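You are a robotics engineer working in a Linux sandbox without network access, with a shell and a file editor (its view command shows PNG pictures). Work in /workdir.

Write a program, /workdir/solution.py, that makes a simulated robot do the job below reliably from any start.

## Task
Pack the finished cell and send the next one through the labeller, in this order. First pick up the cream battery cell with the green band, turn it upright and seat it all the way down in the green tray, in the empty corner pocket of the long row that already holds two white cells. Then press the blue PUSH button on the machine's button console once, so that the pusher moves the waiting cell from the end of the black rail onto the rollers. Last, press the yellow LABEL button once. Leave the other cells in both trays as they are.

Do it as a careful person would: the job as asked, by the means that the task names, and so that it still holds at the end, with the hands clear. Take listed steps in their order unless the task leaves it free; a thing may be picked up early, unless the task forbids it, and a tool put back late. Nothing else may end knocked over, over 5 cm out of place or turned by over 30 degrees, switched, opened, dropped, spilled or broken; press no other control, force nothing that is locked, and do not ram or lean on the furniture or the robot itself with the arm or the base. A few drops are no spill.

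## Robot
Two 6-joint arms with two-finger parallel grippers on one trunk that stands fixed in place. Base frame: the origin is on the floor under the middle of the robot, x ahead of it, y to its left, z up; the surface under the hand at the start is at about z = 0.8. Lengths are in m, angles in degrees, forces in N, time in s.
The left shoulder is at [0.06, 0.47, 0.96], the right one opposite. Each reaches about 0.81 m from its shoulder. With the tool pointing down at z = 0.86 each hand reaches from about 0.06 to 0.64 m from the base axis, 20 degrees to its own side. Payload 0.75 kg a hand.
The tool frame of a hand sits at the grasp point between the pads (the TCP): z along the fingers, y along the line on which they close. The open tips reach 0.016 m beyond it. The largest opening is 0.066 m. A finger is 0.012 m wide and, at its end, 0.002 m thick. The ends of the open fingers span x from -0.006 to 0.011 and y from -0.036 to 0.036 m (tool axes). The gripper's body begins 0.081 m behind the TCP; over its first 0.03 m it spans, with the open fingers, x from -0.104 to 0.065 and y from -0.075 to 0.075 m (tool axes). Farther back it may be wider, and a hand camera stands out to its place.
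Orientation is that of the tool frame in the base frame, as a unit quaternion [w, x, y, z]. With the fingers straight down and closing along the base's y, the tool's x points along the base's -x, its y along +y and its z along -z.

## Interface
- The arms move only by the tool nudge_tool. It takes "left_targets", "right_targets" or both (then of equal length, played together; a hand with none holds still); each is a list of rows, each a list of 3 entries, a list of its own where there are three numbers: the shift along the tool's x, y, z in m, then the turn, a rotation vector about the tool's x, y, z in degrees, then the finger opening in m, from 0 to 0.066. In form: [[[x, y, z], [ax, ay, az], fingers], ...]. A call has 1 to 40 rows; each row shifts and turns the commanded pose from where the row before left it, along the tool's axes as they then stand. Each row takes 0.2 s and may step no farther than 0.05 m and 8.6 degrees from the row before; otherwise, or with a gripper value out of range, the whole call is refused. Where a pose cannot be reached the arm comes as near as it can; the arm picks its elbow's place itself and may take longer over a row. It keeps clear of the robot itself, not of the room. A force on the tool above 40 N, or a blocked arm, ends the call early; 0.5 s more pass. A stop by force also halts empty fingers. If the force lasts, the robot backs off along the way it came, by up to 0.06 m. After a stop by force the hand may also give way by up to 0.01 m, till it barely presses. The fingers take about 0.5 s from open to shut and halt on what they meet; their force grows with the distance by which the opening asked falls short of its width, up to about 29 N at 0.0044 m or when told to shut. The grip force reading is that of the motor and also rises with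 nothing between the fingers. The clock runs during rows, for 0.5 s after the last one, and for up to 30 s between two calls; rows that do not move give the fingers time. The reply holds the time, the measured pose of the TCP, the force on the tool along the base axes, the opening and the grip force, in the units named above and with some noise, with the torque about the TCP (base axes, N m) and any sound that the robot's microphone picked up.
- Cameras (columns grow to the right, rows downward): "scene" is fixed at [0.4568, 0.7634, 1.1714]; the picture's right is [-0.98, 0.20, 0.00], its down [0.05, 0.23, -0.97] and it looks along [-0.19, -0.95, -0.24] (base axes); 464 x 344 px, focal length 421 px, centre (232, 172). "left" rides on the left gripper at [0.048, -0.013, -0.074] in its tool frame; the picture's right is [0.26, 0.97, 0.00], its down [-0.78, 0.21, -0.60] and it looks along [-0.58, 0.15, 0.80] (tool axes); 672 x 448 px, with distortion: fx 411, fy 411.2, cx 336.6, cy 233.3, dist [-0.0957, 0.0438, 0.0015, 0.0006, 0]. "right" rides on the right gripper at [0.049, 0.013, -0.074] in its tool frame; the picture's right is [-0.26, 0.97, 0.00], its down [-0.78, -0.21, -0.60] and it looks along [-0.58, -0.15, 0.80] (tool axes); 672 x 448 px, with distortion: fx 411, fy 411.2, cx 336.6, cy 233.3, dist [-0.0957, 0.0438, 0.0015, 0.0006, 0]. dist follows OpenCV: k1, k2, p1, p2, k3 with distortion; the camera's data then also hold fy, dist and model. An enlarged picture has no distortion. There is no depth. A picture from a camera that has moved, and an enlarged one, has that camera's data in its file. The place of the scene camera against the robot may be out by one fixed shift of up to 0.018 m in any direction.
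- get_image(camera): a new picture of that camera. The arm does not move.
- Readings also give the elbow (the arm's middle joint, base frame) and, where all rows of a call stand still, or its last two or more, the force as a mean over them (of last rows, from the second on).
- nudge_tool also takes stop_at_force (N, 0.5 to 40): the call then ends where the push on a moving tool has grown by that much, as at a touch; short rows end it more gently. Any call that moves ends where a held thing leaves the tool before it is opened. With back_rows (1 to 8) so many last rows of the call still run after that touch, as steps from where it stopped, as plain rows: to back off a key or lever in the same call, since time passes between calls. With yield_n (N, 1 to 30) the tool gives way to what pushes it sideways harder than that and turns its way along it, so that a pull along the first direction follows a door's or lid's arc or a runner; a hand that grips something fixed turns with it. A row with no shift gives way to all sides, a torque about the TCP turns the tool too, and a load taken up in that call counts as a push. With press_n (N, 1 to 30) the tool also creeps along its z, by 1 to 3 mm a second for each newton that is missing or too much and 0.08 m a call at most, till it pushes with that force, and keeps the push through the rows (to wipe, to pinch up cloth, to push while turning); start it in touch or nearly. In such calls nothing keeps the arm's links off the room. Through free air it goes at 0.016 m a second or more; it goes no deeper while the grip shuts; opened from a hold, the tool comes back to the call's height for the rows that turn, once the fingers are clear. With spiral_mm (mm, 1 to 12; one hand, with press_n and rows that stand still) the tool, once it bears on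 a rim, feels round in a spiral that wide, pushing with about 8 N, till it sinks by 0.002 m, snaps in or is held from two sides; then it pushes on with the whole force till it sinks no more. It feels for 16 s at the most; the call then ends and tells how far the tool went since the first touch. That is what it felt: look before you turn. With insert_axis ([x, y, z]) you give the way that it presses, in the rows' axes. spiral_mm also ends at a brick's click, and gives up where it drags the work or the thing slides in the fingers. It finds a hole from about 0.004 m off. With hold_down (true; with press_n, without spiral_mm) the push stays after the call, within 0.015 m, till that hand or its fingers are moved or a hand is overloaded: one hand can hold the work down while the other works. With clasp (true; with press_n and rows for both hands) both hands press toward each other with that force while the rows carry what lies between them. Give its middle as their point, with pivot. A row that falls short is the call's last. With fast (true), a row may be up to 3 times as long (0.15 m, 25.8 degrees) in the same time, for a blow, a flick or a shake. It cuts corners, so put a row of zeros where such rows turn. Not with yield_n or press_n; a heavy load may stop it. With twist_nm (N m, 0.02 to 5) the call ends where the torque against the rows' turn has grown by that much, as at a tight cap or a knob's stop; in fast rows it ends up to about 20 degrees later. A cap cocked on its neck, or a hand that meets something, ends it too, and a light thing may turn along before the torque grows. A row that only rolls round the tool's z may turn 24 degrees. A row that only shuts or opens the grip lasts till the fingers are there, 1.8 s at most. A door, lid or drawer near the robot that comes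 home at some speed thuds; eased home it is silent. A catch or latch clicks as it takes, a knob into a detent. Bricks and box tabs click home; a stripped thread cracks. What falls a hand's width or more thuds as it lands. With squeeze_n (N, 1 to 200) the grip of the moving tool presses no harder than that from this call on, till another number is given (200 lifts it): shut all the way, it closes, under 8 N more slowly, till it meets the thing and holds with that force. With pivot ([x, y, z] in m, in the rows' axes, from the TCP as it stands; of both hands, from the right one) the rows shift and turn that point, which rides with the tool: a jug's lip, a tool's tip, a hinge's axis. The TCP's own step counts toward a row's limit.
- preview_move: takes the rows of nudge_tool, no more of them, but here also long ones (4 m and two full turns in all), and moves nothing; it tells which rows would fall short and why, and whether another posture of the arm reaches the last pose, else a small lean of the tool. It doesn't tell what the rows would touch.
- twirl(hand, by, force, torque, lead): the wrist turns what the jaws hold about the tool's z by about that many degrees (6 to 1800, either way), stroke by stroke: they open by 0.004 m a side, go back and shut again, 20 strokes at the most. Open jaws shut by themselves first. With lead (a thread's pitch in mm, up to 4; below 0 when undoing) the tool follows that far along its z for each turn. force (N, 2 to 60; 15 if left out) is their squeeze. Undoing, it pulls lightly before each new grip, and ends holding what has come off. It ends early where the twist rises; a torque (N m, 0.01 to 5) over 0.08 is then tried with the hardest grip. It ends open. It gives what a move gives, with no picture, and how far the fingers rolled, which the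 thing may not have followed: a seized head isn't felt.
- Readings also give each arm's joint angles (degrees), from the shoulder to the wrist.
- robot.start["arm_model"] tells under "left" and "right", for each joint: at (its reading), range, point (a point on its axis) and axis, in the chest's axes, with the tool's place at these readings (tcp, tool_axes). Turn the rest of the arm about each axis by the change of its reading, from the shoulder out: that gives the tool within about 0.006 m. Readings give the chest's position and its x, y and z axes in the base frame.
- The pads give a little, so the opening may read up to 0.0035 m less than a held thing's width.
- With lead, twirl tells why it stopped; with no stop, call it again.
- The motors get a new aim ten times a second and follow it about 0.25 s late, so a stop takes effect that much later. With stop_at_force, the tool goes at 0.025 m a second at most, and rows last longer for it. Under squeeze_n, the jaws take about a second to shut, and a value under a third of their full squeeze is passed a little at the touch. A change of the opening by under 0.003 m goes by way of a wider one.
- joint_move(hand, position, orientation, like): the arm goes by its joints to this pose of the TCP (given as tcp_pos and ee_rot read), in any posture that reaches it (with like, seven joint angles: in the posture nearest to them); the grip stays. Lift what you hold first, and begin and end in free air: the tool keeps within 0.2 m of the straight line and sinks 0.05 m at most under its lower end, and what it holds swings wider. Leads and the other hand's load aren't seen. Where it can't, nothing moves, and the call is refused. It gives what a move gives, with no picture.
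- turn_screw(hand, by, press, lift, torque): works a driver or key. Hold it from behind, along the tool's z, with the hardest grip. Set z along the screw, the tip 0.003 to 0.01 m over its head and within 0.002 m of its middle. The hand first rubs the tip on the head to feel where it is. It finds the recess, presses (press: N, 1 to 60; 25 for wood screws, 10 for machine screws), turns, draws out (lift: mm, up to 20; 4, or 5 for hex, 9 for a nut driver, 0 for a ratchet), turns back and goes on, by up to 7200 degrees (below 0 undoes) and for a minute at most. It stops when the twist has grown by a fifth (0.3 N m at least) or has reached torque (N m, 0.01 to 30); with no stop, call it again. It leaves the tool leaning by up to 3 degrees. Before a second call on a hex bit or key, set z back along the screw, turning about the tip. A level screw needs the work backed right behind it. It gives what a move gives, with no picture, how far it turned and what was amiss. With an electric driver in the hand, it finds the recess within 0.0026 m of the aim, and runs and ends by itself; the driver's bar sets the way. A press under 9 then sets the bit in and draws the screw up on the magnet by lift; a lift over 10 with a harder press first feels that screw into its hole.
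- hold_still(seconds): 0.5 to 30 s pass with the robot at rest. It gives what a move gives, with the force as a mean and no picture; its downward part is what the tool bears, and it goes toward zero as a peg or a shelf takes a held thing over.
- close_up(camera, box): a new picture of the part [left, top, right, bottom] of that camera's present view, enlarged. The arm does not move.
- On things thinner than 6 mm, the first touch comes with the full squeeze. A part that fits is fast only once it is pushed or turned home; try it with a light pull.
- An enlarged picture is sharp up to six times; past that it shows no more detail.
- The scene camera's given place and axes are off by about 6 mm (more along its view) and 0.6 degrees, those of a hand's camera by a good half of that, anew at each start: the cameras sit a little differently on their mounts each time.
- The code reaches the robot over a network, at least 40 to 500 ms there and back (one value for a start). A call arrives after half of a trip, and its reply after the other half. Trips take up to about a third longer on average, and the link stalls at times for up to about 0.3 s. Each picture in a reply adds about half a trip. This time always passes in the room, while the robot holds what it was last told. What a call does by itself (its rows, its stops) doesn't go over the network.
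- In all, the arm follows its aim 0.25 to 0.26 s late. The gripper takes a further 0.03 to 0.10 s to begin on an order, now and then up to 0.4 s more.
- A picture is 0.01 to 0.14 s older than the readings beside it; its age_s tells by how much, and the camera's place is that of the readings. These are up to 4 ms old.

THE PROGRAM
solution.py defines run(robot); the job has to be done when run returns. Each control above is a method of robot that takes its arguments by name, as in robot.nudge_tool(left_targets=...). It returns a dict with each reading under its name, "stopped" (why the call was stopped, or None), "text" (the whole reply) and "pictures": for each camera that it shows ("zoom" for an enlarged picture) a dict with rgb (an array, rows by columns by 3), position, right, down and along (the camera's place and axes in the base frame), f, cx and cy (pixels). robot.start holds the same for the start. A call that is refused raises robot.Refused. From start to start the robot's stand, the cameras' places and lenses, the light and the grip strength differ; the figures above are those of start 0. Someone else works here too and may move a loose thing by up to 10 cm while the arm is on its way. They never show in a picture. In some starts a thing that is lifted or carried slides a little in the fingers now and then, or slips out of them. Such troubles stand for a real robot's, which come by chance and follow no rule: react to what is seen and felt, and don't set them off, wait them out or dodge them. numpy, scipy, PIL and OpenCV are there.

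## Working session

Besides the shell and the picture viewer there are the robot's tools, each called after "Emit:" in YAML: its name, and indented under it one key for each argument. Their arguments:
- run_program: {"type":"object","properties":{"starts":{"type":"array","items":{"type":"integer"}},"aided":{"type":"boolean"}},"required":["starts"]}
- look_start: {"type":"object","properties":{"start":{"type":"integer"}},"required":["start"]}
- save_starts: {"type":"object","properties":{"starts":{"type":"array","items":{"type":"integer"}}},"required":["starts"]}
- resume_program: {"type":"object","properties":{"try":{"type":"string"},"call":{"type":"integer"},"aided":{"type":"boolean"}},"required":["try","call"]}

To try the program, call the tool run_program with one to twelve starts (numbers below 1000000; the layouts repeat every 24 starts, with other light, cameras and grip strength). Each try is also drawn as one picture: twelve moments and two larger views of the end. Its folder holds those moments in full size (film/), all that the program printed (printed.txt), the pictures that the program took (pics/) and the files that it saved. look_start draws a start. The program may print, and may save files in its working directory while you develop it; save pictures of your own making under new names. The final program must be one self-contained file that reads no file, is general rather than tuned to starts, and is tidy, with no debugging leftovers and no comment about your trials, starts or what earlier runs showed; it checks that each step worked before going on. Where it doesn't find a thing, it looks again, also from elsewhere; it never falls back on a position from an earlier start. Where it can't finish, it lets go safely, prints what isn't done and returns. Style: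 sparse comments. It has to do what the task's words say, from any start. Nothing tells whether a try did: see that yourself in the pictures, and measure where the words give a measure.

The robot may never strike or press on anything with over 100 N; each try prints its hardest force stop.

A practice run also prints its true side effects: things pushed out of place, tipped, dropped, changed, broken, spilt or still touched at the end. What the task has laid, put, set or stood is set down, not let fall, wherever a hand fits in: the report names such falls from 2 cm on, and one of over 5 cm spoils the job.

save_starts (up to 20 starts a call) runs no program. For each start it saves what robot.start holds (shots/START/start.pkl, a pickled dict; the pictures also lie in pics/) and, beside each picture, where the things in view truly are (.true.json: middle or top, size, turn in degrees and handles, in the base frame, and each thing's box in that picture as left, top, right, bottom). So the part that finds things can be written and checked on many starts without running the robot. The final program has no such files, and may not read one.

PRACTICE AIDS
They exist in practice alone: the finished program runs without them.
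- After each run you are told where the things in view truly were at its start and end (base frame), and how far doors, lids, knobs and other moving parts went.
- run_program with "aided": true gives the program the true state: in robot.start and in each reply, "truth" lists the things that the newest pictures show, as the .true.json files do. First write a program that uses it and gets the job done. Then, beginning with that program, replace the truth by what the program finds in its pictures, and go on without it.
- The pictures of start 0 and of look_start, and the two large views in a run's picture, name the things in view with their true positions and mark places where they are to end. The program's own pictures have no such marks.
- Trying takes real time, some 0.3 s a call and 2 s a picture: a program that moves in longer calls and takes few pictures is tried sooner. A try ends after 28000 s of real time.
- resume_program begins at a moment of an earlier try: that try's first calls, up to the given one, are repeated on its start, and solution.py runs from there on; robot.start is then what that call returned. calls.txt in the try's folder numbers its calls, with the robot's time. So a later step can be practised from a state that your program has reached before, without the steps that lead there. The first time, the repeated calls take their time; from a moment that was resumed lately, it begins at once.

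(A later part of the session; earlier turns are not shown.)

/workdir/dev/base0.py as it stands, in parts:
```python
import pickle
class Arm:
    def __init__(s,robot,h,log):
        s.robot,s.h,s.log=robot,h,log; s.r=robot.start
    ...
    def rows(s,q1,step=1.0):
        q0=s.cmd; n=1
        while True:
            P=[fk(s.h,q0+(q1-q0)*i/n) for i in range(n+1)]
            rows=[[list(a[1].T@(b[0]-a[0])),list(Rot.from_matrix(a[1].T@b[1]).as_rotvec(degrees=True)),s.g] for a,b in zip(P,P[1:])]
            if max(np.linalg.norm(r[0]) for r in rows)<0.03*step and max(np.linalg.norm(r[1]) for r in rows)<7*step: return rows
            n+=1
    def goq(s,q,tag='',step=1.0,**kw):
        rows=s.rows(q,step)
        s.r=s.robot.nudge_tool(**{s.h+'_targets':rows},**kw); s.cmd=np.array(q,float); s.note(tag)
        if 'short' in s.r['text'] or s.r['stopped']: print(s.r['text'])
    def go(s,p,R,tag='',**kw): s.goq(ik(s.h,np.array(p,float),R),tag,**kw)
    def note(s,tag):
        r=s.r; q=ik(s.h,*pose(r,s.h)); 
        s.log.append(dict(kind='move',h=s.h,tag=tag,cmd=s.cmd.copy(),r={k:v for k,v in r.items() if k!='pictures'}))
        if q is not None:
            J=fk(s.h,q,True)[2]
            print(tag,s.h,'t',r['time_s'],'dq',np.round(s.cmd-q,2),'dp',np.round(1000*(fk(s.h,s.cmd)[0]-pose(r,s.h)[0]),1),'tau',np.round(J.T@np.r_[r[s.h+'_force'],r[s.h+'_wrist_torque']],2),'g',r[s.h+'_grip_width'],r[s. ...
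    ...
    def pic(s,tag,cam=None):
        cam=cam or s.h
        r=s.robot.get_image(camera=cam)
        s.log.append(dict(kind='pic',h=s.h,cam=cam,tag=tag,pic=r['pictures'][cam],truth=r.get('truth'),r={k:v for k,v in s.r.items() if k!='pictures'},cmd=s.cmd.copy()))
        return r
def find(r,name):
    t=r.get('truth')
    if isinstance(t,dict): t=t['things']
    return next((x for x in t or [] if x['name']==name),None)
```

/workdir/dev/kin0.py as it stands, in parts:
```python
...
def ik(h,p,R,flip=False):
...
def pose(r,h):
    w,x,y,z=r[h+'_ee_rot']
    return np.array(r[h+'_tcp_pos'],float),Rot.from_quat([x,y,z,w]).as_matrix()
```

View /workdir/pics/m1.png

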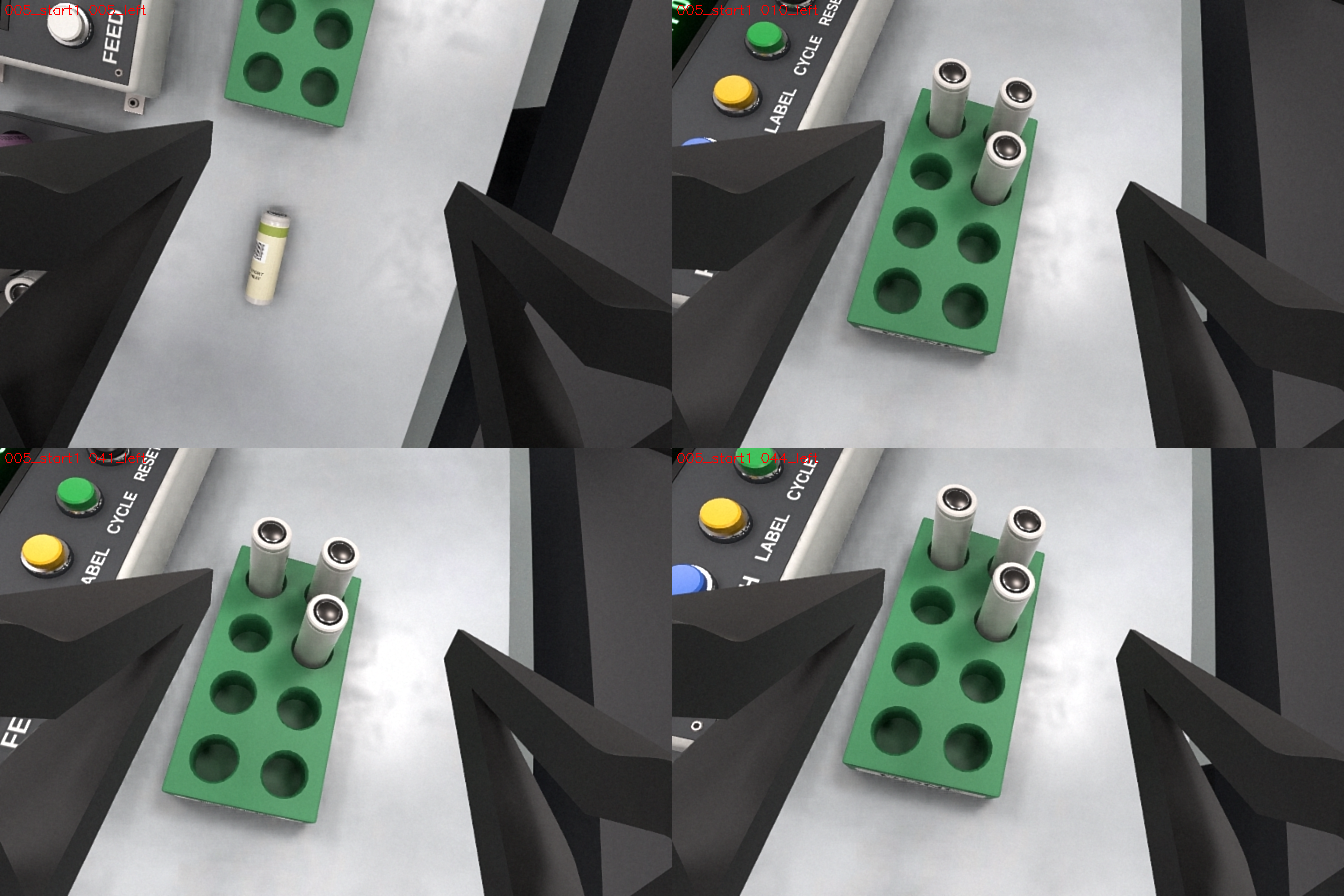

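```bash
cd /workdir; mkdir -p src; cat > src/a_geom.py <<'E'
"""Seat the labelled cell in the green tray, then press PUSH and LABEL."""
import itertools

import cv2
import numpy as np
from scipy import ndimage
from scipy.optimize import least_squares
from scipy.spatial.transform import Rotation

TABLE = 0.800
CELL_R, CELL_L = 0.0105, 0.070
TRAY_HALF, TRAY_TOP = np.array([0.041, 0.079]), 0.026
POCKET_R, POCKET_DEPTH = 0.012, 0.023
POCKETS = np.array([[x, y, 0.0] for x in (-0.019, 0.019) for y in (-0.057, -0.019, 0.019, 0.057)])
UP = np.array([0.0, 0.0, 1.0])


class Failed(Exception):
    pass


# ---------------------------------------------------------------- geometry

def unit(v):
    return v / np.linalg.norm(v, axis=-1, keepdims=True)


def ry(deg):
    c, s = np.cos(np.radians(deg)), np.sin(np.radians(deg))
    return np.array([[c, 0, s], [0, 1, 0], [-s, 0, c]])


def rz(deg):
    c, s = np.cos(np.radians(deg)), np.sin(np.radians(deg))
    return np.array([[c, -s, 0], [s, c, 0], [0, 0, 1]])


def frame(rot=np.eye(3), pos=(0, 0, 0)):
    T = np.eye(4)
    T[:3, :3], T[:3, 3] = rot, pos
    return T


def inv(T):
    return frame(T[:3, :3].T, -T[:3, :3].T @ T[:3, 3])


def apply(T, pts):
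    return np.asarray(pts) @ T[:3, :3].T + T[:3, 3]


def twist(v):
    return frame(cv2.Rodrigues(np.asarray(v[3:], float))[0], v[:3])


def rotvec(R):
    return Rotation.from_matrix(R[:3, :3]).as_rotvec()


def shifted(T, d):
    return frame(T[:3, :3], T[:3, 3] + d)


def heading(v):
    return np.degrees(np.arctan2(v[1], v[0]))


def angle(a, b):
    return np.degrees(np.arccos(np.clip(unit(a) @ unit(b), -1, 1)))


def ring(n):
    a = np.arange(n) * 2 * np.pi / n
    return np.c_[np.cos(a), np.sin(a), np.zeros(n)]


def hand_rot(azimuth, tilt):
    """Fingers leaning from straight down toward the azimuth; the camera is above them if tilt < 0."""
    return rz(azimuth) @ ry(180 - tilt)

E
cat > src/c_view.py <<'E'

# ---------------------------------------------------------------- pictures

class View:
    """A picture with its camera; `pose` maps camera to base frame."""

    def __init__(self, pic):
        self.rgb = cv2.GaussianBlur(np.asarray(pic["rgb"], np.float32), (0, 0), 0.8)
        self.h, self.w = self.rgb.shape[:2]
        self.K = np.array([[pic["f"], 0, pic["cx"]], [0, pic.get("fy", pic["f"]), pic["cy"]], [0, 0, 1]], float)
        self.dist = np.array(pic.get("dist", np.zeros(5)), float)
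        axes = Rotation.from_matrix(np.c_[pic["right"], pic["down"], pic["along"]]).as_matrix()
        self.pose = frame(axes, pic["position"])

    def pixels(self, pts):
        """Pixels of points given in the camera's frame."""
        z = np.maximum(pts[..., 2], 1e-3)
        x, y = np.clip(pts[..., 0] / z, -3, 3), np.clip(pts[..., 1] / z, -3, 3)
        k1, k2, p1, p2 = self.dist[:4]
        r2 = x * x + y * y
        k = 1 + k1 * r2 + k2 * r2 * r2
        u = x * k + 2 * p1 * x * y + p2 * (r2 + 2 * x * x)
        v = y * k + 2 * p2 * x * y + p1 * (r2 + 2 * y * y)
        return np.stack([u * self.K[0, 0] + self.K[0, 2], v * self.K[1, 1] + self.K[1, 2]], -1)

    def project(self, pts):
        return self.pixels(apply(inv(self.pose), pts))

    def rays(self, px):
        xy = cv2.undistortPoints(np.asarray(px, float).reshape(-1, 1, 2), self.K, self.dist)[:, 0]
        return unit(np.c_[xy, np.ones(len(xy))])

    def on_plane(self, px, z):
        d = self.rays(px) @ self.pose[:3, :3].T
        return self.pose[:3, 3] + d * ((z - self.pose[2, 3]) / np.minimum(d[:, 2:], -1e-3))

    def inside(self, px, margin=2):
        return (px >= margin).all(-1) & (px[..., 0] < self.w - margin) & (px[..., 1] < self.h - margin)


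def sample(img, px):
    if img.ndim == 3:
        return np.stack([sample(img[..., c], px) for c in range(img.shape[2])], -1)
    return ndimage.map_coordinates(img, [px[..., 1], px[..., 0]], output=np.float32, order=1, mode="nearest")


def blobs(mask, least):
    """Pixel lists of the connected regions, largest first."""
    n, labels, stats, _ = cv2.connectedComponentsWithStats(mask.astype(np.uint8))
    order = sorted((i for i in range(1, n) if stats[i, 4] >= least), key=lambda i: -stats[i, 4])
    return [np.argwhere(labels == i)[:, ::-1].astype(float) for i in order[:12]]


def falling_edges(img, px, normal, reach):
    """Offset and size of the steepest fall of img along each normal."""
    t = np.arange(-reach - 1, reach + 1.01, 0.5)
    prof = sample(img, px[:, None] + normal[:, None] * t[:, None])
    fall = prof[:, :-4] - prof[:, 4:]
    k = np.clip((fall * (1 - 0.4 * (t[2:-2] / reach) ** 2)).argmax(1), 1, fall.shape[1] - 2)
    a, b, c = (fall[np.arange(len(k)), k + j] for j in (-1, 0, 1))
    return t[k + 2] + 0.5 * np.clip(0.5 * (a - c) / np.minimum(a - 2 * b + c, -1e-6), -1, 1), b

E
cat > src/d_tray.py <<'E'

# ---------------------------------------------------------------- the green tray

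def tray_edges():
    """Points on the edges of the tray's top, each with the way off the top."""
    pts, out = [], []
    for c in POCKETS:
        pts.append(c + POCKET_R * ring(28))
        out.append(-ring(28))
    for axis, sign in itertools.product((0, 1), (-1, 1)):
        t = np.arange(-TRAY_HALF[1 - axis] + 0.004, TRAY_HALF[1 - axis] - 0.003, 0.003)
        side, way = np.zeros((len(t), 3)), np.zeros((len(t), 3))
        side[:, axis], side[:, 1 - axis], way[:, axis] = sign * TRAY_HALF[axis], t, sign
        pts.append(side)
        out.append(way)
    return np.vstack(pts), np.vstack(out)


def greenness(view):
    r, g, b = np.moveaxis(view.rgb, -1, 0)
    amount = g - (r + b) / 2
    return amount, (g - r > 0.22 * g + 4) & (g - b > 0.12 * g + 2) & (b > 0.75 * r)


def guess_trays(view):
    """Rough frames of the tray's top, from matching its plan to the picture seen from above."""
    amount, green = greenness(view)
    found = blobs(green, 300)
    if not found:
        return []
    level = np.percentile(amount[found[0][:, 1].astype(int), found[0][:, 0].astype(int)], 70)
    centre = np.median(view.on_plane(found[0][::5], TABLE + TRAY_TOP), 0)
    step, n, m = 0.002, 85, 45
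    gx, gy = np.meshgrid(np.arange(-n, n + 1) * step, np.arange(-n, n + 1) * step)
    tx, ty = (a[n - m:n + m + 1, n - m:n + m + 1] for a in (gx, gy))
    top = (abs(tx) < TRAY_HALF[0]) & (abs(ty) < TRAY_HALF[1])
    hole = np.min([np.hypot(tx - c[0], ty - c[1]) for c in POCKETS], 0) < POCKET_R
    plan = np.where(top, np.where(hole, -2.0, 1.0), -1.0).astype(np.float32)
    plan = plan[:, m - 28:m + 29].copy()
    face = np.clip((amount / level - 0.55) / 0.3, 0, 1) * green
    seen = (face - 0.35 * ((view.rgb.max(-1) > 90) | green) * (1 - face)).astype(np.float32)
    best = []
    for yaw, dz in itertools.product(range(-90, 90, 5), (-0.02, 0, 0.02)):
        mid = view.pose[:3, 3] + (centre - view.pose[:3, 3]) * (1 + dz / (centre[2] - view.pose[2, 3]))
        px = view.project(np.stack([gx, gy, 0 * gx], -1) @ rz(yaw).T + mid).astype(np.float32)
        score = cv2.matchTemplate(cv2.remap(seen, px, None, cv2.INTER_LINEAR), plan, cv2.TM_CCORR)
        _, peak, _, (i, j) = cv2.minMaxLoc(score)
        best.append((peak, frame(rz(yaw), mid + rz(yaw) @ [(i + 28 - n) * step, (j + m - n) * step, 0])))
    best.sort(key=lambda b: -b[0])
    return [T for _, T in best[:4]]


def fit_tray(view, guess, reaches=(12, 8, 5, 3, 2)):
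    """The tray's top in the camera's frame, and how many edge points bear it out."""
    amount, green = greenness(view)
    pts, out = tray_edges()
    near_green = cv2.dilate(green.astype(np.float32), np.ones((3, 3)))
    start = T = inv(view.pose) @ guess
    level = np.percentile(amount[green], 70) if green.any() else np.inf
    for reach in reaches:
        px = view.pixels(apply(T, pts))
        along = view.pixels(apply(T, pts + 1e-4 * np.cross(UP, out))) - px
        normal = unit(along[:, ::-1] * [1, -1] + 1e-12)
        normal *= np.sign((normal * (view.pixels(apply(T, pts + 1e-4 * out)) - px)).sum(1))[:, None]
        offset, fall = falling_edges(amount, px, normal, reach)
        hit = px + normal * offset[:, None]
        ok = view.inside(hit, 4) & (fall > 0.07 * level) & (sample(amount, hit - 3 * normal) > 0.5 * level)
        rim = np.arange(len(pts)) < 28 * len(POCKETS)
        ok &= ~rim | (sample(near_green, hit + 3 * normal) > 0.5) | (sample(view.rgb[..., 1], hit + 3 * normal) < 60)
        if ok.sum() < 40:
            return None, 0

        def misfit(v):
            moved = T @ twist(v)
            err = ((view.pixels(apply(moved, pts[ok])) - hit[ok]) * normal[ok]).sum(1)
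            drift = inv(start) @ moved
            return np.r_[err, drift[:3, 3] / 0.02, drift[[2, 2, 1], [0, 1, 0]] / 0.06]

        fit = least_squares(misfit, np.zeros(6), loss="cauchy", f_scale=max(0.5, reach / 5),
                            x_scale=[0.001] * 3 + [0.01] * 3, max_nfev=15)
        T = T @ twist(fit.x)
    return T, int((abs(fit.fun[:-6]) < 1.0).sum())


def find_tray(view, guess=None):
    """The tray's top in the camera's frame, or None."""
    if guess is not None:
        T, support = fit_tray(view, guess)
        if support > 150:
            return T
    T, support = max((fit_tray(view, g) for g in guess_trays(view)), key=lambda f: f[1], default=(None, 0))
    return T if support > 110 else None

E
cat > dev/t_tray.py <<'E'
import sys,pickle,time
sys.path.insert(0,'/workdir/dev')
import kin0
for f in ('a_geom','c_view','d_tray'): exec(open(f'/workdir/src/{f}.py').read())
np.set_printoptions(precision=2,suppress=True,linewidth=200)
log=pickle.load(open(sys.argv[1],'rb'))
ims=[]
for e in log:
    if e['kind']!='pic' or e['cam']=='scene': continue
    v=View(e['pic']); t=time.time()
    gs=guess_trays(v); t1=time.time()
    fs=[fit_tray(v,g) for g in gs]
    T,n=max(fs,key=lambda f:f[1],default=(None,0))
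    if T is None: print(e['tag'],'none'); continue
    tr=next(x for x in e['truth'] if x['name']=='green finished tray')
    W=frame(np.eye(3),np.r_[tr['centre'][:2],0.826])
    if (v.pose@T)[0,0]<0: T=T@frame(rz(180))
    true=W@inv(T); h=e['h']
    tool=frame(*kin0.pose(e['r'],h)[::-1]); mount=inv(tool)@v.pose
    tt=true@inv(mount)
    q=kin0.ik(h,tool[:3,3],tool[:3,:3]); q2=kin0.ik(h,tt[:3,3],tt[:3,:3])
    print(e['tag'],[f[1] for f in fs],'%.1f %.1f'%(t1-t,time.time()-t1),'dp',1000*(tt[:3,3]-tool[:3,3]),'dR',np.degrees(rotvec(true@inv(v.pose))),'dq',q2-q if q2 is not None else None)
    im=e['pic']['rgb'][:,:,::-1].copy()
    for p in v.pixels(apply(T,tray_edges()[0])): cv2.circle(im,(int(p[0]*16),int(p[1]*16)),10,(0,0,255),-1,cv2.LINE_AA,4)
    ims.append(im)
cv2.imwrite('/workdir/pics/m1.png',np.hstack(ims[:2]))
E
python3 dev/t_tray.py runs/005_start1/log.pkl
```

```text
via [147, 142, 143, 142] 0.3 0.2 dp [  87.21 -125.84   20.11] dR [ -1.53   3.31 -89.26] dq None
pre [263, 262, 262, 261] 0.2 0.2 dp [ 8.76  9.7  19.72] dR [-1.47  0.29  2.68] dq [-1.39 -2.56  0.73  0.34 -0.13  1.82]
ax0 16 [265, 267, 266, 200] 0.2 0.2 dp [ 9.12  9.76 19.82] dR [-1.61  0.38  2.62] dq [-1.49 -2.43  0.67  0.65  0.05  1.57]
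ax0 0 [263, 263, 195, 262] 0.2 0.2 dp [ 9.61  9.05 19.85] dR [-1.46  0.51  2.71] dq [-1.45 -2.41  0.49  0.24  0.1   2.12]
ax0 -16 [225, 225, 225, 225] 0.2 0.2 dp [ 9.16  8.89 19.88] dR [-1.27  0.16  2.74] dq [-1.3  -2.65  0.64 -0.15 -0.26  2.26]
ax0 0 [261, 265, 267, 263] 0.3 0.2 dp [ 8.44  9.45 19.79] dR [-1.49  0.14  2.7 ] dq [-1.33 -2.67  0.88  0.46 -0.27  1.63]
ax1 16 [256, 256, 184, 255] 0.2 0.2 dp [ 9.42  9.34 19.7 ] dR [-1.42  0.29  2.77] dq [-1.45 -2.52  0.59  0.23 -0.06  2.03]
ax1 0 [241, 246, 247, 247] 0.3 0.2 dp [ 9.11  9.63 19.64] dR [-1.52  0.31  2.69] dq [-1.45 -2.53  0.72  0.45 -0.06  1.72]
ax1 -16 [260, 259, 262, 259] 0.3 0.2 dp [ 7.88  9.63 19.91] dR [-1.52  0.03  2.64] dq [-1.23 -2.76  1.12  0.63 -0.46  1.32]
ax1 0 [244, 246, 243, 183] 0.3 0.2 dp [ 8.93  9.53 19.85] dR [-1.47  0.2   2.68] dq [-1.38 -2.61  0.82  0.42 -0.17  1.67]
ax2 16 [263, 263, 263, 191] 0.3 0.2 dp [ 9.1   8.94 20.13] dR [-1.5   0.28  2.62] dq [-1.4  -2.49  0.56  0.32  0.01  1.85]
ax2 0 [268, 266, 264, 268] 0.2 0.2 dp [ 9.1   9.71 19.61] dR [-1.55  0.24  2.64] dq [-1.44 -2.53  0.78  0.55 -0.1   1.53]
ax2 -16 [253, 252, 252, 252] 0.3 0.2 dp [ 9.15 10.17 19.78] dR [-1.39  0.32  2.74] dq [-1.44 -2.67  0.86  0.26 -0.15  1.9 ]
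ax2 0 [268, 268, 192, 268] 0.3 0.3 dp [ 9.1   9.42 19.64] dR [-1.44  0.23  2.77] dq [-1.38 -2.62  0.83  0.4  -0.21  1.75]
x [251, 254, 254, 188] 0.3 0.2 dp [ 9.14  9.5  19.53] dR [-1.44  0.23  2.75] dq [-1.4  -2.6   0.83  0.41 -0.19  1.72]
```

View /workdir/pics/m1.png

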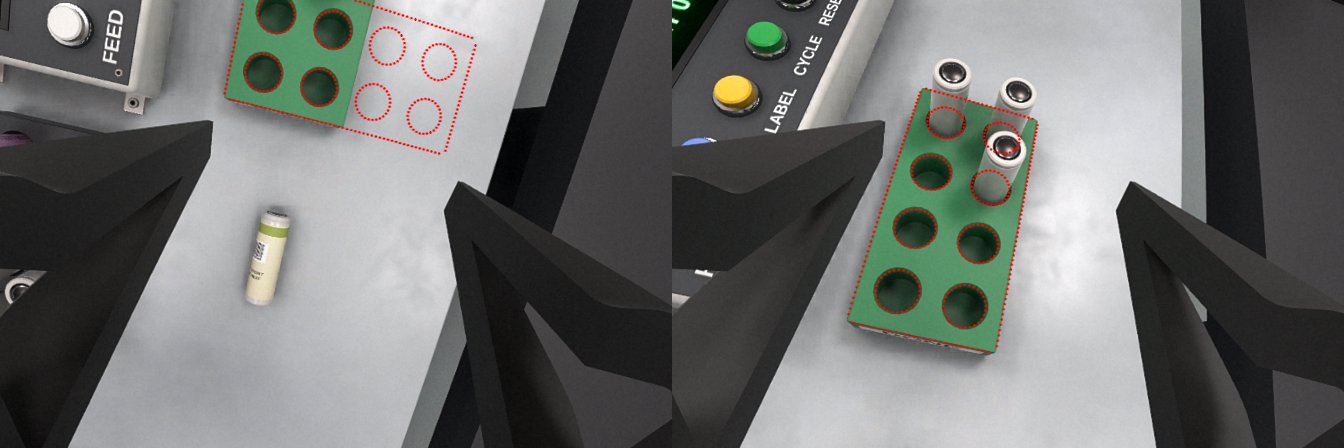

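```bash
cd /workdir; cat > dev/exp2.py <<'E'
def run(robot):
    np.set_printoptions(suppress=True,linewidth=200)
    log=[]
    try:
        main(robot,log)
    finally:
        pickle.dump(log,open('log.pkl','wb'))
PARK=np.array([40,-25,100,0,105,40.])
def aim(robot,h,target,az,tilt,dist,up=10):
    p,R=pose(robot.start,h); c=robot.start['pictures'][h]
    cp=R.T@(c['position']-p); d=R.T@(np.cos(np.radians(up))*c['along']-np.sin(np.radians(up))*c['down'])
    T=tool(az,tilt)
    return target-T@(cp+d*dist),T
def main(robot,log):
    L=Arm(robot,'left',log); Rr=Arm(robot,'right',log)
    tc=np.array(find(robot.start,'green finished tray')['centre'])
    def st(r): print('   truth',[(n,find(r,n)['centre'],find(r,n)['yaw']) for n in ('labelled cell','green finished tray') if find(r,n)])
    Rr.goq(PARK,'park')
    for A,views in ((L,[(0,-10,.33),(-40,0,.3),(-40,20,.3),(-60,-20,.28),(0,-25,.26),(40,-20,.28),(90,10,.3),(90,-20,.27),(90,-55,.25),(150,-55,.25),(90,-40,.33),(0,0,.33)]),
                    (Rr,[(0,-10,.33),(40,0,.3),(40,20,.3),(90,20,.3),(90,-10,.28),(150,-20,.28),(180,-50,.25),(150,-30,.3),(90,0,.3),(0,0,.33)])):
        for az,tilt,dist in views:
            p,R=aim(robot,A.h,tc,az,tilt,dist); q=ik(A.h,p,R)
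            if q is None or p[2]<0.93 or q[2]<30 or q[4]>115 or abs(q[5])>168: print('skip',A.h,az,tilt,p,q); continue
            pv=robot.preview_move(**{A.h+'_targets':A.rows(q)})
            print(pv['text'][:300])
            A.goq(q,f'{az} {tilt}'); st(A.pic(f'{az} {tilt}'))
        if A is L:
            for d in (0.16,0.10,0.06):
                c=np.array(find(L.pic('x'),'labelled cell')['centre']) if d==0.16 else c
                R=tool(90,33); p=c+[0,-.015-0.3*d,d]
                L.go(p,R,f'hover {d}'); r=L.pic(f'hover {d}'); st(r)
            L.go(p+[0,0,.1],R)
        A.goq(PARK,'park')
E
cat dev/kin0.py dev/base0.py dev/exp2.py > solution.py
```

```text
(no output)
```

Emit:
run_program:
  starts: [3,4]
  aided: true

```text
start 3: the program crashed; ended at 14 s after 14 calls; force stops 0; side effects: none; picture: runs/006_start3/film.png
truly, at the start (base frame, m): labelled cell middle [0.38, 0.195, 0.811], turned 0.0 degrees; green finished tray pocket two top [0.371, 0.067, 0.803], turned 180.0 degrees; blue push button middle [0.517, 0.031, 0.857], slid to -0.0 (shut 0.0, open 0.003); yellow label button middle [0.517, -0.009, 0.857], slid to -0.0 (shut 0.0, open 0.003); stock cell middle [0.371, -0.047, 0.838], turned -90.0 degrees; stock cell middle [0.371, -0.009, 0.838], turned -90.0 degrees; stock cell middle [0.409, -0.047, 0.838], turned -90.0 degrees; green finished tray middle [0.39, 0.01, 0.813], turned 180.0 degrees; white feed button middle [0.517, 0.071, 0.857], slid to -0.0 (shut 0.0, open 0.003); new cell middle [0.519, 0.153, 0.838], turned -61.0 degrees; new cell middle [0.519, 0.191, 0.838], turned -99.0 degrees; red emergency stop middle [0.517, -0.142, 0.877], slid to 0.0 (shut 0.0, open 0.006); new cell middle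 [0.519, 0.229, 0.838], turned 94.0 degrees; black reset button middle [0.517, -0.089, 0.857], slid to -0.0 (shut 0.0, open 0.003); green cycle button middle [0.517, -0.049, 0.857], slid to -0.0 (shut 0.0, open 0.003); new cell middle [0.519, 0.267, 0.838], turned -111.0 degrees
truly, at the end (base frame, m): labelled cell middle [0.38, 0.195, 0.811], turned 0.0 degrees; green finished tray pocket two top [0.371, 0.067, 0.803], turned 180.0 degrees; blue push button middle [0.517, 0.031, 0.857], slid to -0.0 (shut 0.0, open 0.003); yellow label button middle [0.517, -0.009, 0.857], slid to -0.0 (shut 0.0, open 0.003); white feed button middle [0.517, 0.071, 0.857], slid to -0.0 (shut 0.0, open 0.003); stock cell middle [0.371, -0.009, 0.838], turned -90.0 degrees; green finished tray middle [0.39, 0.01, 0.813], turned 180.0 degrees; new cell middle [0.519, 0.153, 0.838], turned -61.0 degrees; stock cell middle [0.409, -0.047, 0.838], turned -90.0 degrees; new cell middle [0.519, 0.191, 0.838], turned -99.0 degrees; stock cell middle [0.371, -0.047, 0.838], turned -90.0 degrees; purple returned cell middle [0.557, 0.153, 0.838], turned -20.0 degrees; new cell middle [0.519, 0.229, 0.838], turned 94.0 degrees; green cycle button middle [0.517, -0.049, 0.857], slid to -0.0 (shut 0.0, open 0.003); blue returned cell middle [0.557, 0.191, 0.838], turned -70.0 degrees; black infeed tray middle [0.538, 0.21, 0.813], turned -90.0 degrees
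truly, parts that move: blue push button slides from 0 (shut) to 3 (open) mm: -0 at the start, -0 to -0 on the way, -0 at the end; yellow label button slides from 0 (shut) to 3 (open) mm: -0 at the start, -0 to -0 on the way, -0 at the end; white feed button slides from 0 (shut) to 3 (open) mm: -0 at the start, -0 to -0 on the way, -0 at the end; red emergency stop slides from 0 (shut) to 6 (open) mm: 0 at the start, 0 to 0 on the way, 0 at the end; black reset button slides from 0 (shut) to 3 (open) mm: -0 at the start, -0 to -0 on the way, -0 at the end; green cycle button slides from 0 (shut) to 3 (open) mm: -0 at the start, -0 to -0 on the way, -0 at the end; red main switch turns from 0 (shut) to 90 (open) degrees: 90 at the start, 90 to 90 on the way, 90 at the end
park right t 2.6 dq [ 0.31 -0.64  0.68 -0.35  0.09 -0.12] dp [-2.9 -2.4 -1. ] tau [ 0.09 -0.29 -4.48  0.07 -2.74  0.06] g 0.066 0.1
skip left 0 -10 [ 0.33489471 -0.01443859  1.04705522] None
every row is in reach
-40 0 left t 4.6 dq [ 0.08  0.89 -1.05  0.16  0.18 -0.51] dp [ 0.8 -3.8 -2.2] tau [-0.85  1.72  5.51 -0.35  4.17  0.01] g 0.066 0.2
   truth [('labelled cell', [0.38, 0.195, 0.811], 0.0), ('green finished tray', [0.39, 0.01, 0.813], 180.0)]
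every row is in reach
-40 20 left t 6.3 dq [ 0.01 -1.24  0.74 -0.15 -0.95 -0.17] dp [-0.3  0.5  6. ] tau [-0.21  0.04 -3.87 -0.26 -2.34  0.04] g 0.066 0.0
   truth [('labelled cell', [0.38, 0.195, 0.811], 0.0), ('green finished tray', [0.39, 0.01, 0.813], 180.0)]
skip left -60 -20 [0.36956781 0.00798115 1.00366547] None
skip left 0 -25 [ 0.3985148  -0.00641046  0.98381221] None
skip left 40 -20 [ 0.39553619 -0.00977121  1.00366547] None
skip left 90 10 [ 0.41099797 -0.10433305  0.9899695 ] None
every row is in reach
90 -20 left t 11.5 dq [-0.28  0.11  0.38  0.59 -0.46 -0.01] dp [ 1.2  0.1 -2.5] tau [ 1.69  3.07  6.4  -0.16  4.83 -0.04] g 0.066 0.1
   truth [('labelled cell', [0.38, 0.195, 0.811], 0.0), ('green finished tray', [0.39, 0.01, 0.813], 180.0)]
every row is in reach
90 -55 left t 13.9 dq [-0.15 -1.59  0.88  0.91 -0.78 -0.65] dp [1.  2.  9.7] tau [-1.34  1.56 -2.93  0.65 -2.   -0.11] g 0.066 0.2
   truth [('labelled cell', [0.38, 0.195, 0.811], 0.0), ('green finished tray', [0.39, 0.01, 0.813], 180.0)]
Traceback (most recent call last):
  File "solution.py", line 73, in run
    main(robot,log)
    ~~~~^^^^^^^^^^^
  File "solution.py", line 92, in main
    pv=robot.preview_move(**{A.h+'_targets':A.rows(q)})
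Refused: the rows must be a list of 1 to 40 entries

start 4: the program crashed; ended at 13 s after 11 calls; force stops 0; side effects: none; picture: runs/006_start4/film.png
truly, at the start (base frame, m): labelled cell middle [0.38, 0.145, 0.811], turned 0.0 degrees; green finished tray pocket two top [0.371, 0.017, 0.803], turned 180.0 degrees; blue push button middle [0.517, -0.019, 0.857], slid to -0.0 (shut 0.0, open 0.003); yellow label button middle [0.517, -0.059, 0.857], slid to -0.0 (shut 0.0, open 0.003); stock cell middle [0.371, -0.097, 0.838], turned -90.0 degrees; stock cell middle [0.371, -0.059, 0.838], turned -90.0 degrees; stock cell middle [0.409, -0.097, 0.838], turned -90.0 degrees; green finished tray middle [0.39, -0.04, 0.813], turned 180.0 degrees; new cell middle [0.519, 0.179, 0.838], turned 94.0 degrees; new cell middle [0.519, 0.141, 0.838], turned -99.0 degrees; new cell middle [0.519, 0.217, 0.838], turned -111.0 degrees; new cell middle [0.519, 0.103, 0.838], turned -61.0 degrees; red emergency stop middle [0.517, -0.192, 0.877], slid to 0.0 (shut 0.0, open 0.006); white feed button middle [0.517, 0.021, 0.857], slid to -0.0 (shut 0.0, open 0.003); black reset button middle [0.517, -0.139, 0.857], slid to -0.0 (shut 0.0, open 0.003); green cycle button middle [0.517, -0.099, 0.857], slid to -0.0 (shut 0.0, open 0.003)
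truly, at the end (base frame, m): labelled cell middle [0.38, 0.145, 0.811], turned 0.0 degrees; green finished tray pocket two top [0.371, 0.017, 0.803], turned 180.0 degrees; blue push button middle [0.517, -0.019, 0.857], slid to -0.0 (shut 0.0, open 0.003); yellow label button middle [0.517, -0.059, 0.857], slid to -0.0 (shut 0.0, open 0.003); white feed button middle [0.517, 0.021, 0.857], slid to -0.0 (shut 0.0, open 0.003); stock cell middle [0.371, -0.059, 0.838], turned -90.0 degrees; new cell middle [0.519, 0.103, 0.838], turned -61.0 degrees; green finished tray middle [0.39, -0.04, 0.813], turned 180.0 degrees; new cell middle [0.519, 0.141, 0.838], turned -99.0 degrees; stock cell middle [0.409, -0.097, 0.838], turned -90.0 degrees; stock cell middle [0.371, -0.097, 0.838], turned -90.0 degrees; purple returned cell middle [0.557, 0.103, 0.838], turned -20.0 degrees; new cell middle [0.519, 0.179, 0.838], turned 94.0 degrees; green cycle button middle [0.517, -0.099, 0.857], slid to -0.0 (shut 0.0, open 0.003); blue returned cell middle [0.557, 0.141, 0.838], turned -70.0 degrees; black infeed tray middle [0.538, 0.16, 0.813], turned -90.0 degrees
truly, parts that move: blue push button slides from 0 (shut) to 3 (open) mm: -0 at the start, -0 to -0 on the way, -0 at the end; yellow label button slides from 0 (shut) to 3 (open) mm: -0 at the start, -0 to -0 on the way, -0 at the end; red emergency stop slides from 0 (shut) to 6 (open) mm: 0 at the start, 0 to 0 on the way, 0 at the end; white feed button slides from 0 (shut) to 3 (open) mm: -0 at the start, -0 to -0 on the way, -0 at the end; black reset button slides from 0 (shut) to 3 (open) mm: -0 at the start, -0 to -0 on the way, -0 at the end; green cycle button slides from 0 (shut) to 3 (open) mm: -0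 at the start, -0 to -0 on the way, -0 at the end
park right t 2.3 dq [ 0.41 -0.59  0.56 -0.27  0.24  0.34] dp [-3.4 -2.  -0.6] tau [ 0.17  0.13 -3.63  0.13 -2.64  0.05] g 0.0659 0.0
skip left 0 -10 [ 0.33462895 -0.06491899  1.04707426] None
every row is in reach
-40 0 left t 4.6 dq [ 0.2  -0.79  2.07  0.17 -1.26 -0.14] dp [-2.6 -0.1 -3.1] tau [0.35 4.09 7.15 0.16 6.06 0.02] g 0.0659 0.1
   truth [('labelled cell', [0.38, 0.145, 0.811], 0.0), ('green finished tray', [0.39, -0.04, 0.813], 180.0)]
every row is in reach
-40 20 left t 6.7 dq [ 0.05 -1.79  0.66  0.05 -0.4   0.03] dp [-1.3  1.4 11.4] tau [ 0.61  0.08 -5.51 -0.15 -3.73  0.02] g 0.0659 0.1
   truth [('labelled cell', [0.38, 0.145, 0.811], 0.0), ('green finished tray', [0.39, -0.04, 0.813], 180.0)]
skip left -60 -20 [ 0.36899434 -0.04197701  1.00372221] None
skip left 0 -25 [ 0.398172   -0.05688432  0.98389588] None
skip left 40 -20 [ 0.39559457 -0.06034323  1.00372221] None
skip left 90 10 [ 0.41147556 -0.15462039  0.9898729 ] None
skip left 90 -20 [ 0.40803213 -0.04777217  0.99384001] None
every row is in reach
90 -55 left t 12.1 dq [-0.11  0.64  0.41  0.33 -0.31  0.32] dp [ 0.4  1.5 -8. ] tau [ 0.   -3.16 -2.8   0.7   0.06 -0.14] g 0.0659 0.0
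   truth [('labelled cell', [0.38, 0.145, 0.811], 0.0), ('green finished tray', [0.39, -0.04, 0.813], 180.0)]
Traceback (most recent call last):
  File "solution.py", line 73, in run
    main(robot,log)
    ~~~~^^^^^^^^^^^
  File "solution.py", line 92, in main
    pv=robot.preview_move(**{A.h+'_targets':A.rows(q)})
Refused: the rows must be a list of 1 to 40 entries
```

```bash
cd /workdir; python3 - <<'E'
s=open('dev/base0.py').read()
s=s.replace("""        s.r=s.robot.nudge_tool(**{s.h+'_targets':rows},**kw); s.cmd""","""        for i in range(0,len(rows),40): s.r=s.robot.nudge_tool(**{s.h+'_targets':rows[i:i+40]},**kw)
        s.cmd""")
s=s.replace("if q is not None:\n            J=","if q is not None and VERB:\n            J=").replace("import pickle\n","import pickle\nVERB=False\n")
open('dev/base0.py','w').write(s)
s=open('dev/exp2.py').read()
s=s.replace("[(0,-10,.33),(-40,0,.3),(-40,20,.3),(-60,-20,.28),(0,-25,.26),(40,-20,.28),(90,10,.3),(90,-20,.27),(90,-55,.25),(150,-55,.25),(90,-40,.33),(0,0,.33)]",
"[(-40,5,.33),(-40,25,.3),(-70,10,.28),(-10,15,.27),(30,-10,.25),(90,-30,.27),(90,-55,.25),(70,-55,.3),(100,-40,.33),(40,-30,.28),(-30,10,.3)]")
s=s.replace("[(0,-10,.33),(40,0,.3),(40,20,.3),(90,20,.3),(90,-10,.28),(150,-20,.28),(180,-50,.25),(150,-30,.3),(90,0,.3),(0,0,.33)]",
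"[(40,5,.33),(40,25,.3),(10,15,.28),(90,20,.3),(90,0,.26),(180,-30,.25),(180,-50,.25),(200,-45,.3),(120,0,.27),(30,10,.3)]")
s=s.replace("""            pv=robot.preview_move(**{A.h+'_targets':A.rows(q)})
            print(pv['text'][:300])
""","""            pv=robot.preview_move(**{A.h+'_targets':A.rows(q,2)})
            if 'every row is' not in pv['text']: print(pv['text'][:300]); continue
""").replace("print('skip',A.h,az,tilt,p,q); ","")
s=s.replace("""    def st(r): print('   truth',[(n,find(r,n)['centre'],find(r,n)['yaw']) for n in ('labelled cell','green finished tray') if find(r,n)])""",
"""    last={}
    def st(r):
        for n in ('labelled cell','green finished tray'):
            f=find(r,n)
            if f and last.get(n)!=(f['centre'],abs(f['yaw'])):
                last[n]=(f['centre'],abs(f['yaw'])); print(log[-1]['tag'],log[-1]['r']['time_s'],n,f['centre'],f['yaw'])""")
open('dev/exp2.py','w').write(s)
E
cat dev/kin0.py dev/base0.py dev/exp2.py > solution.py
```

```text
(no output)
```

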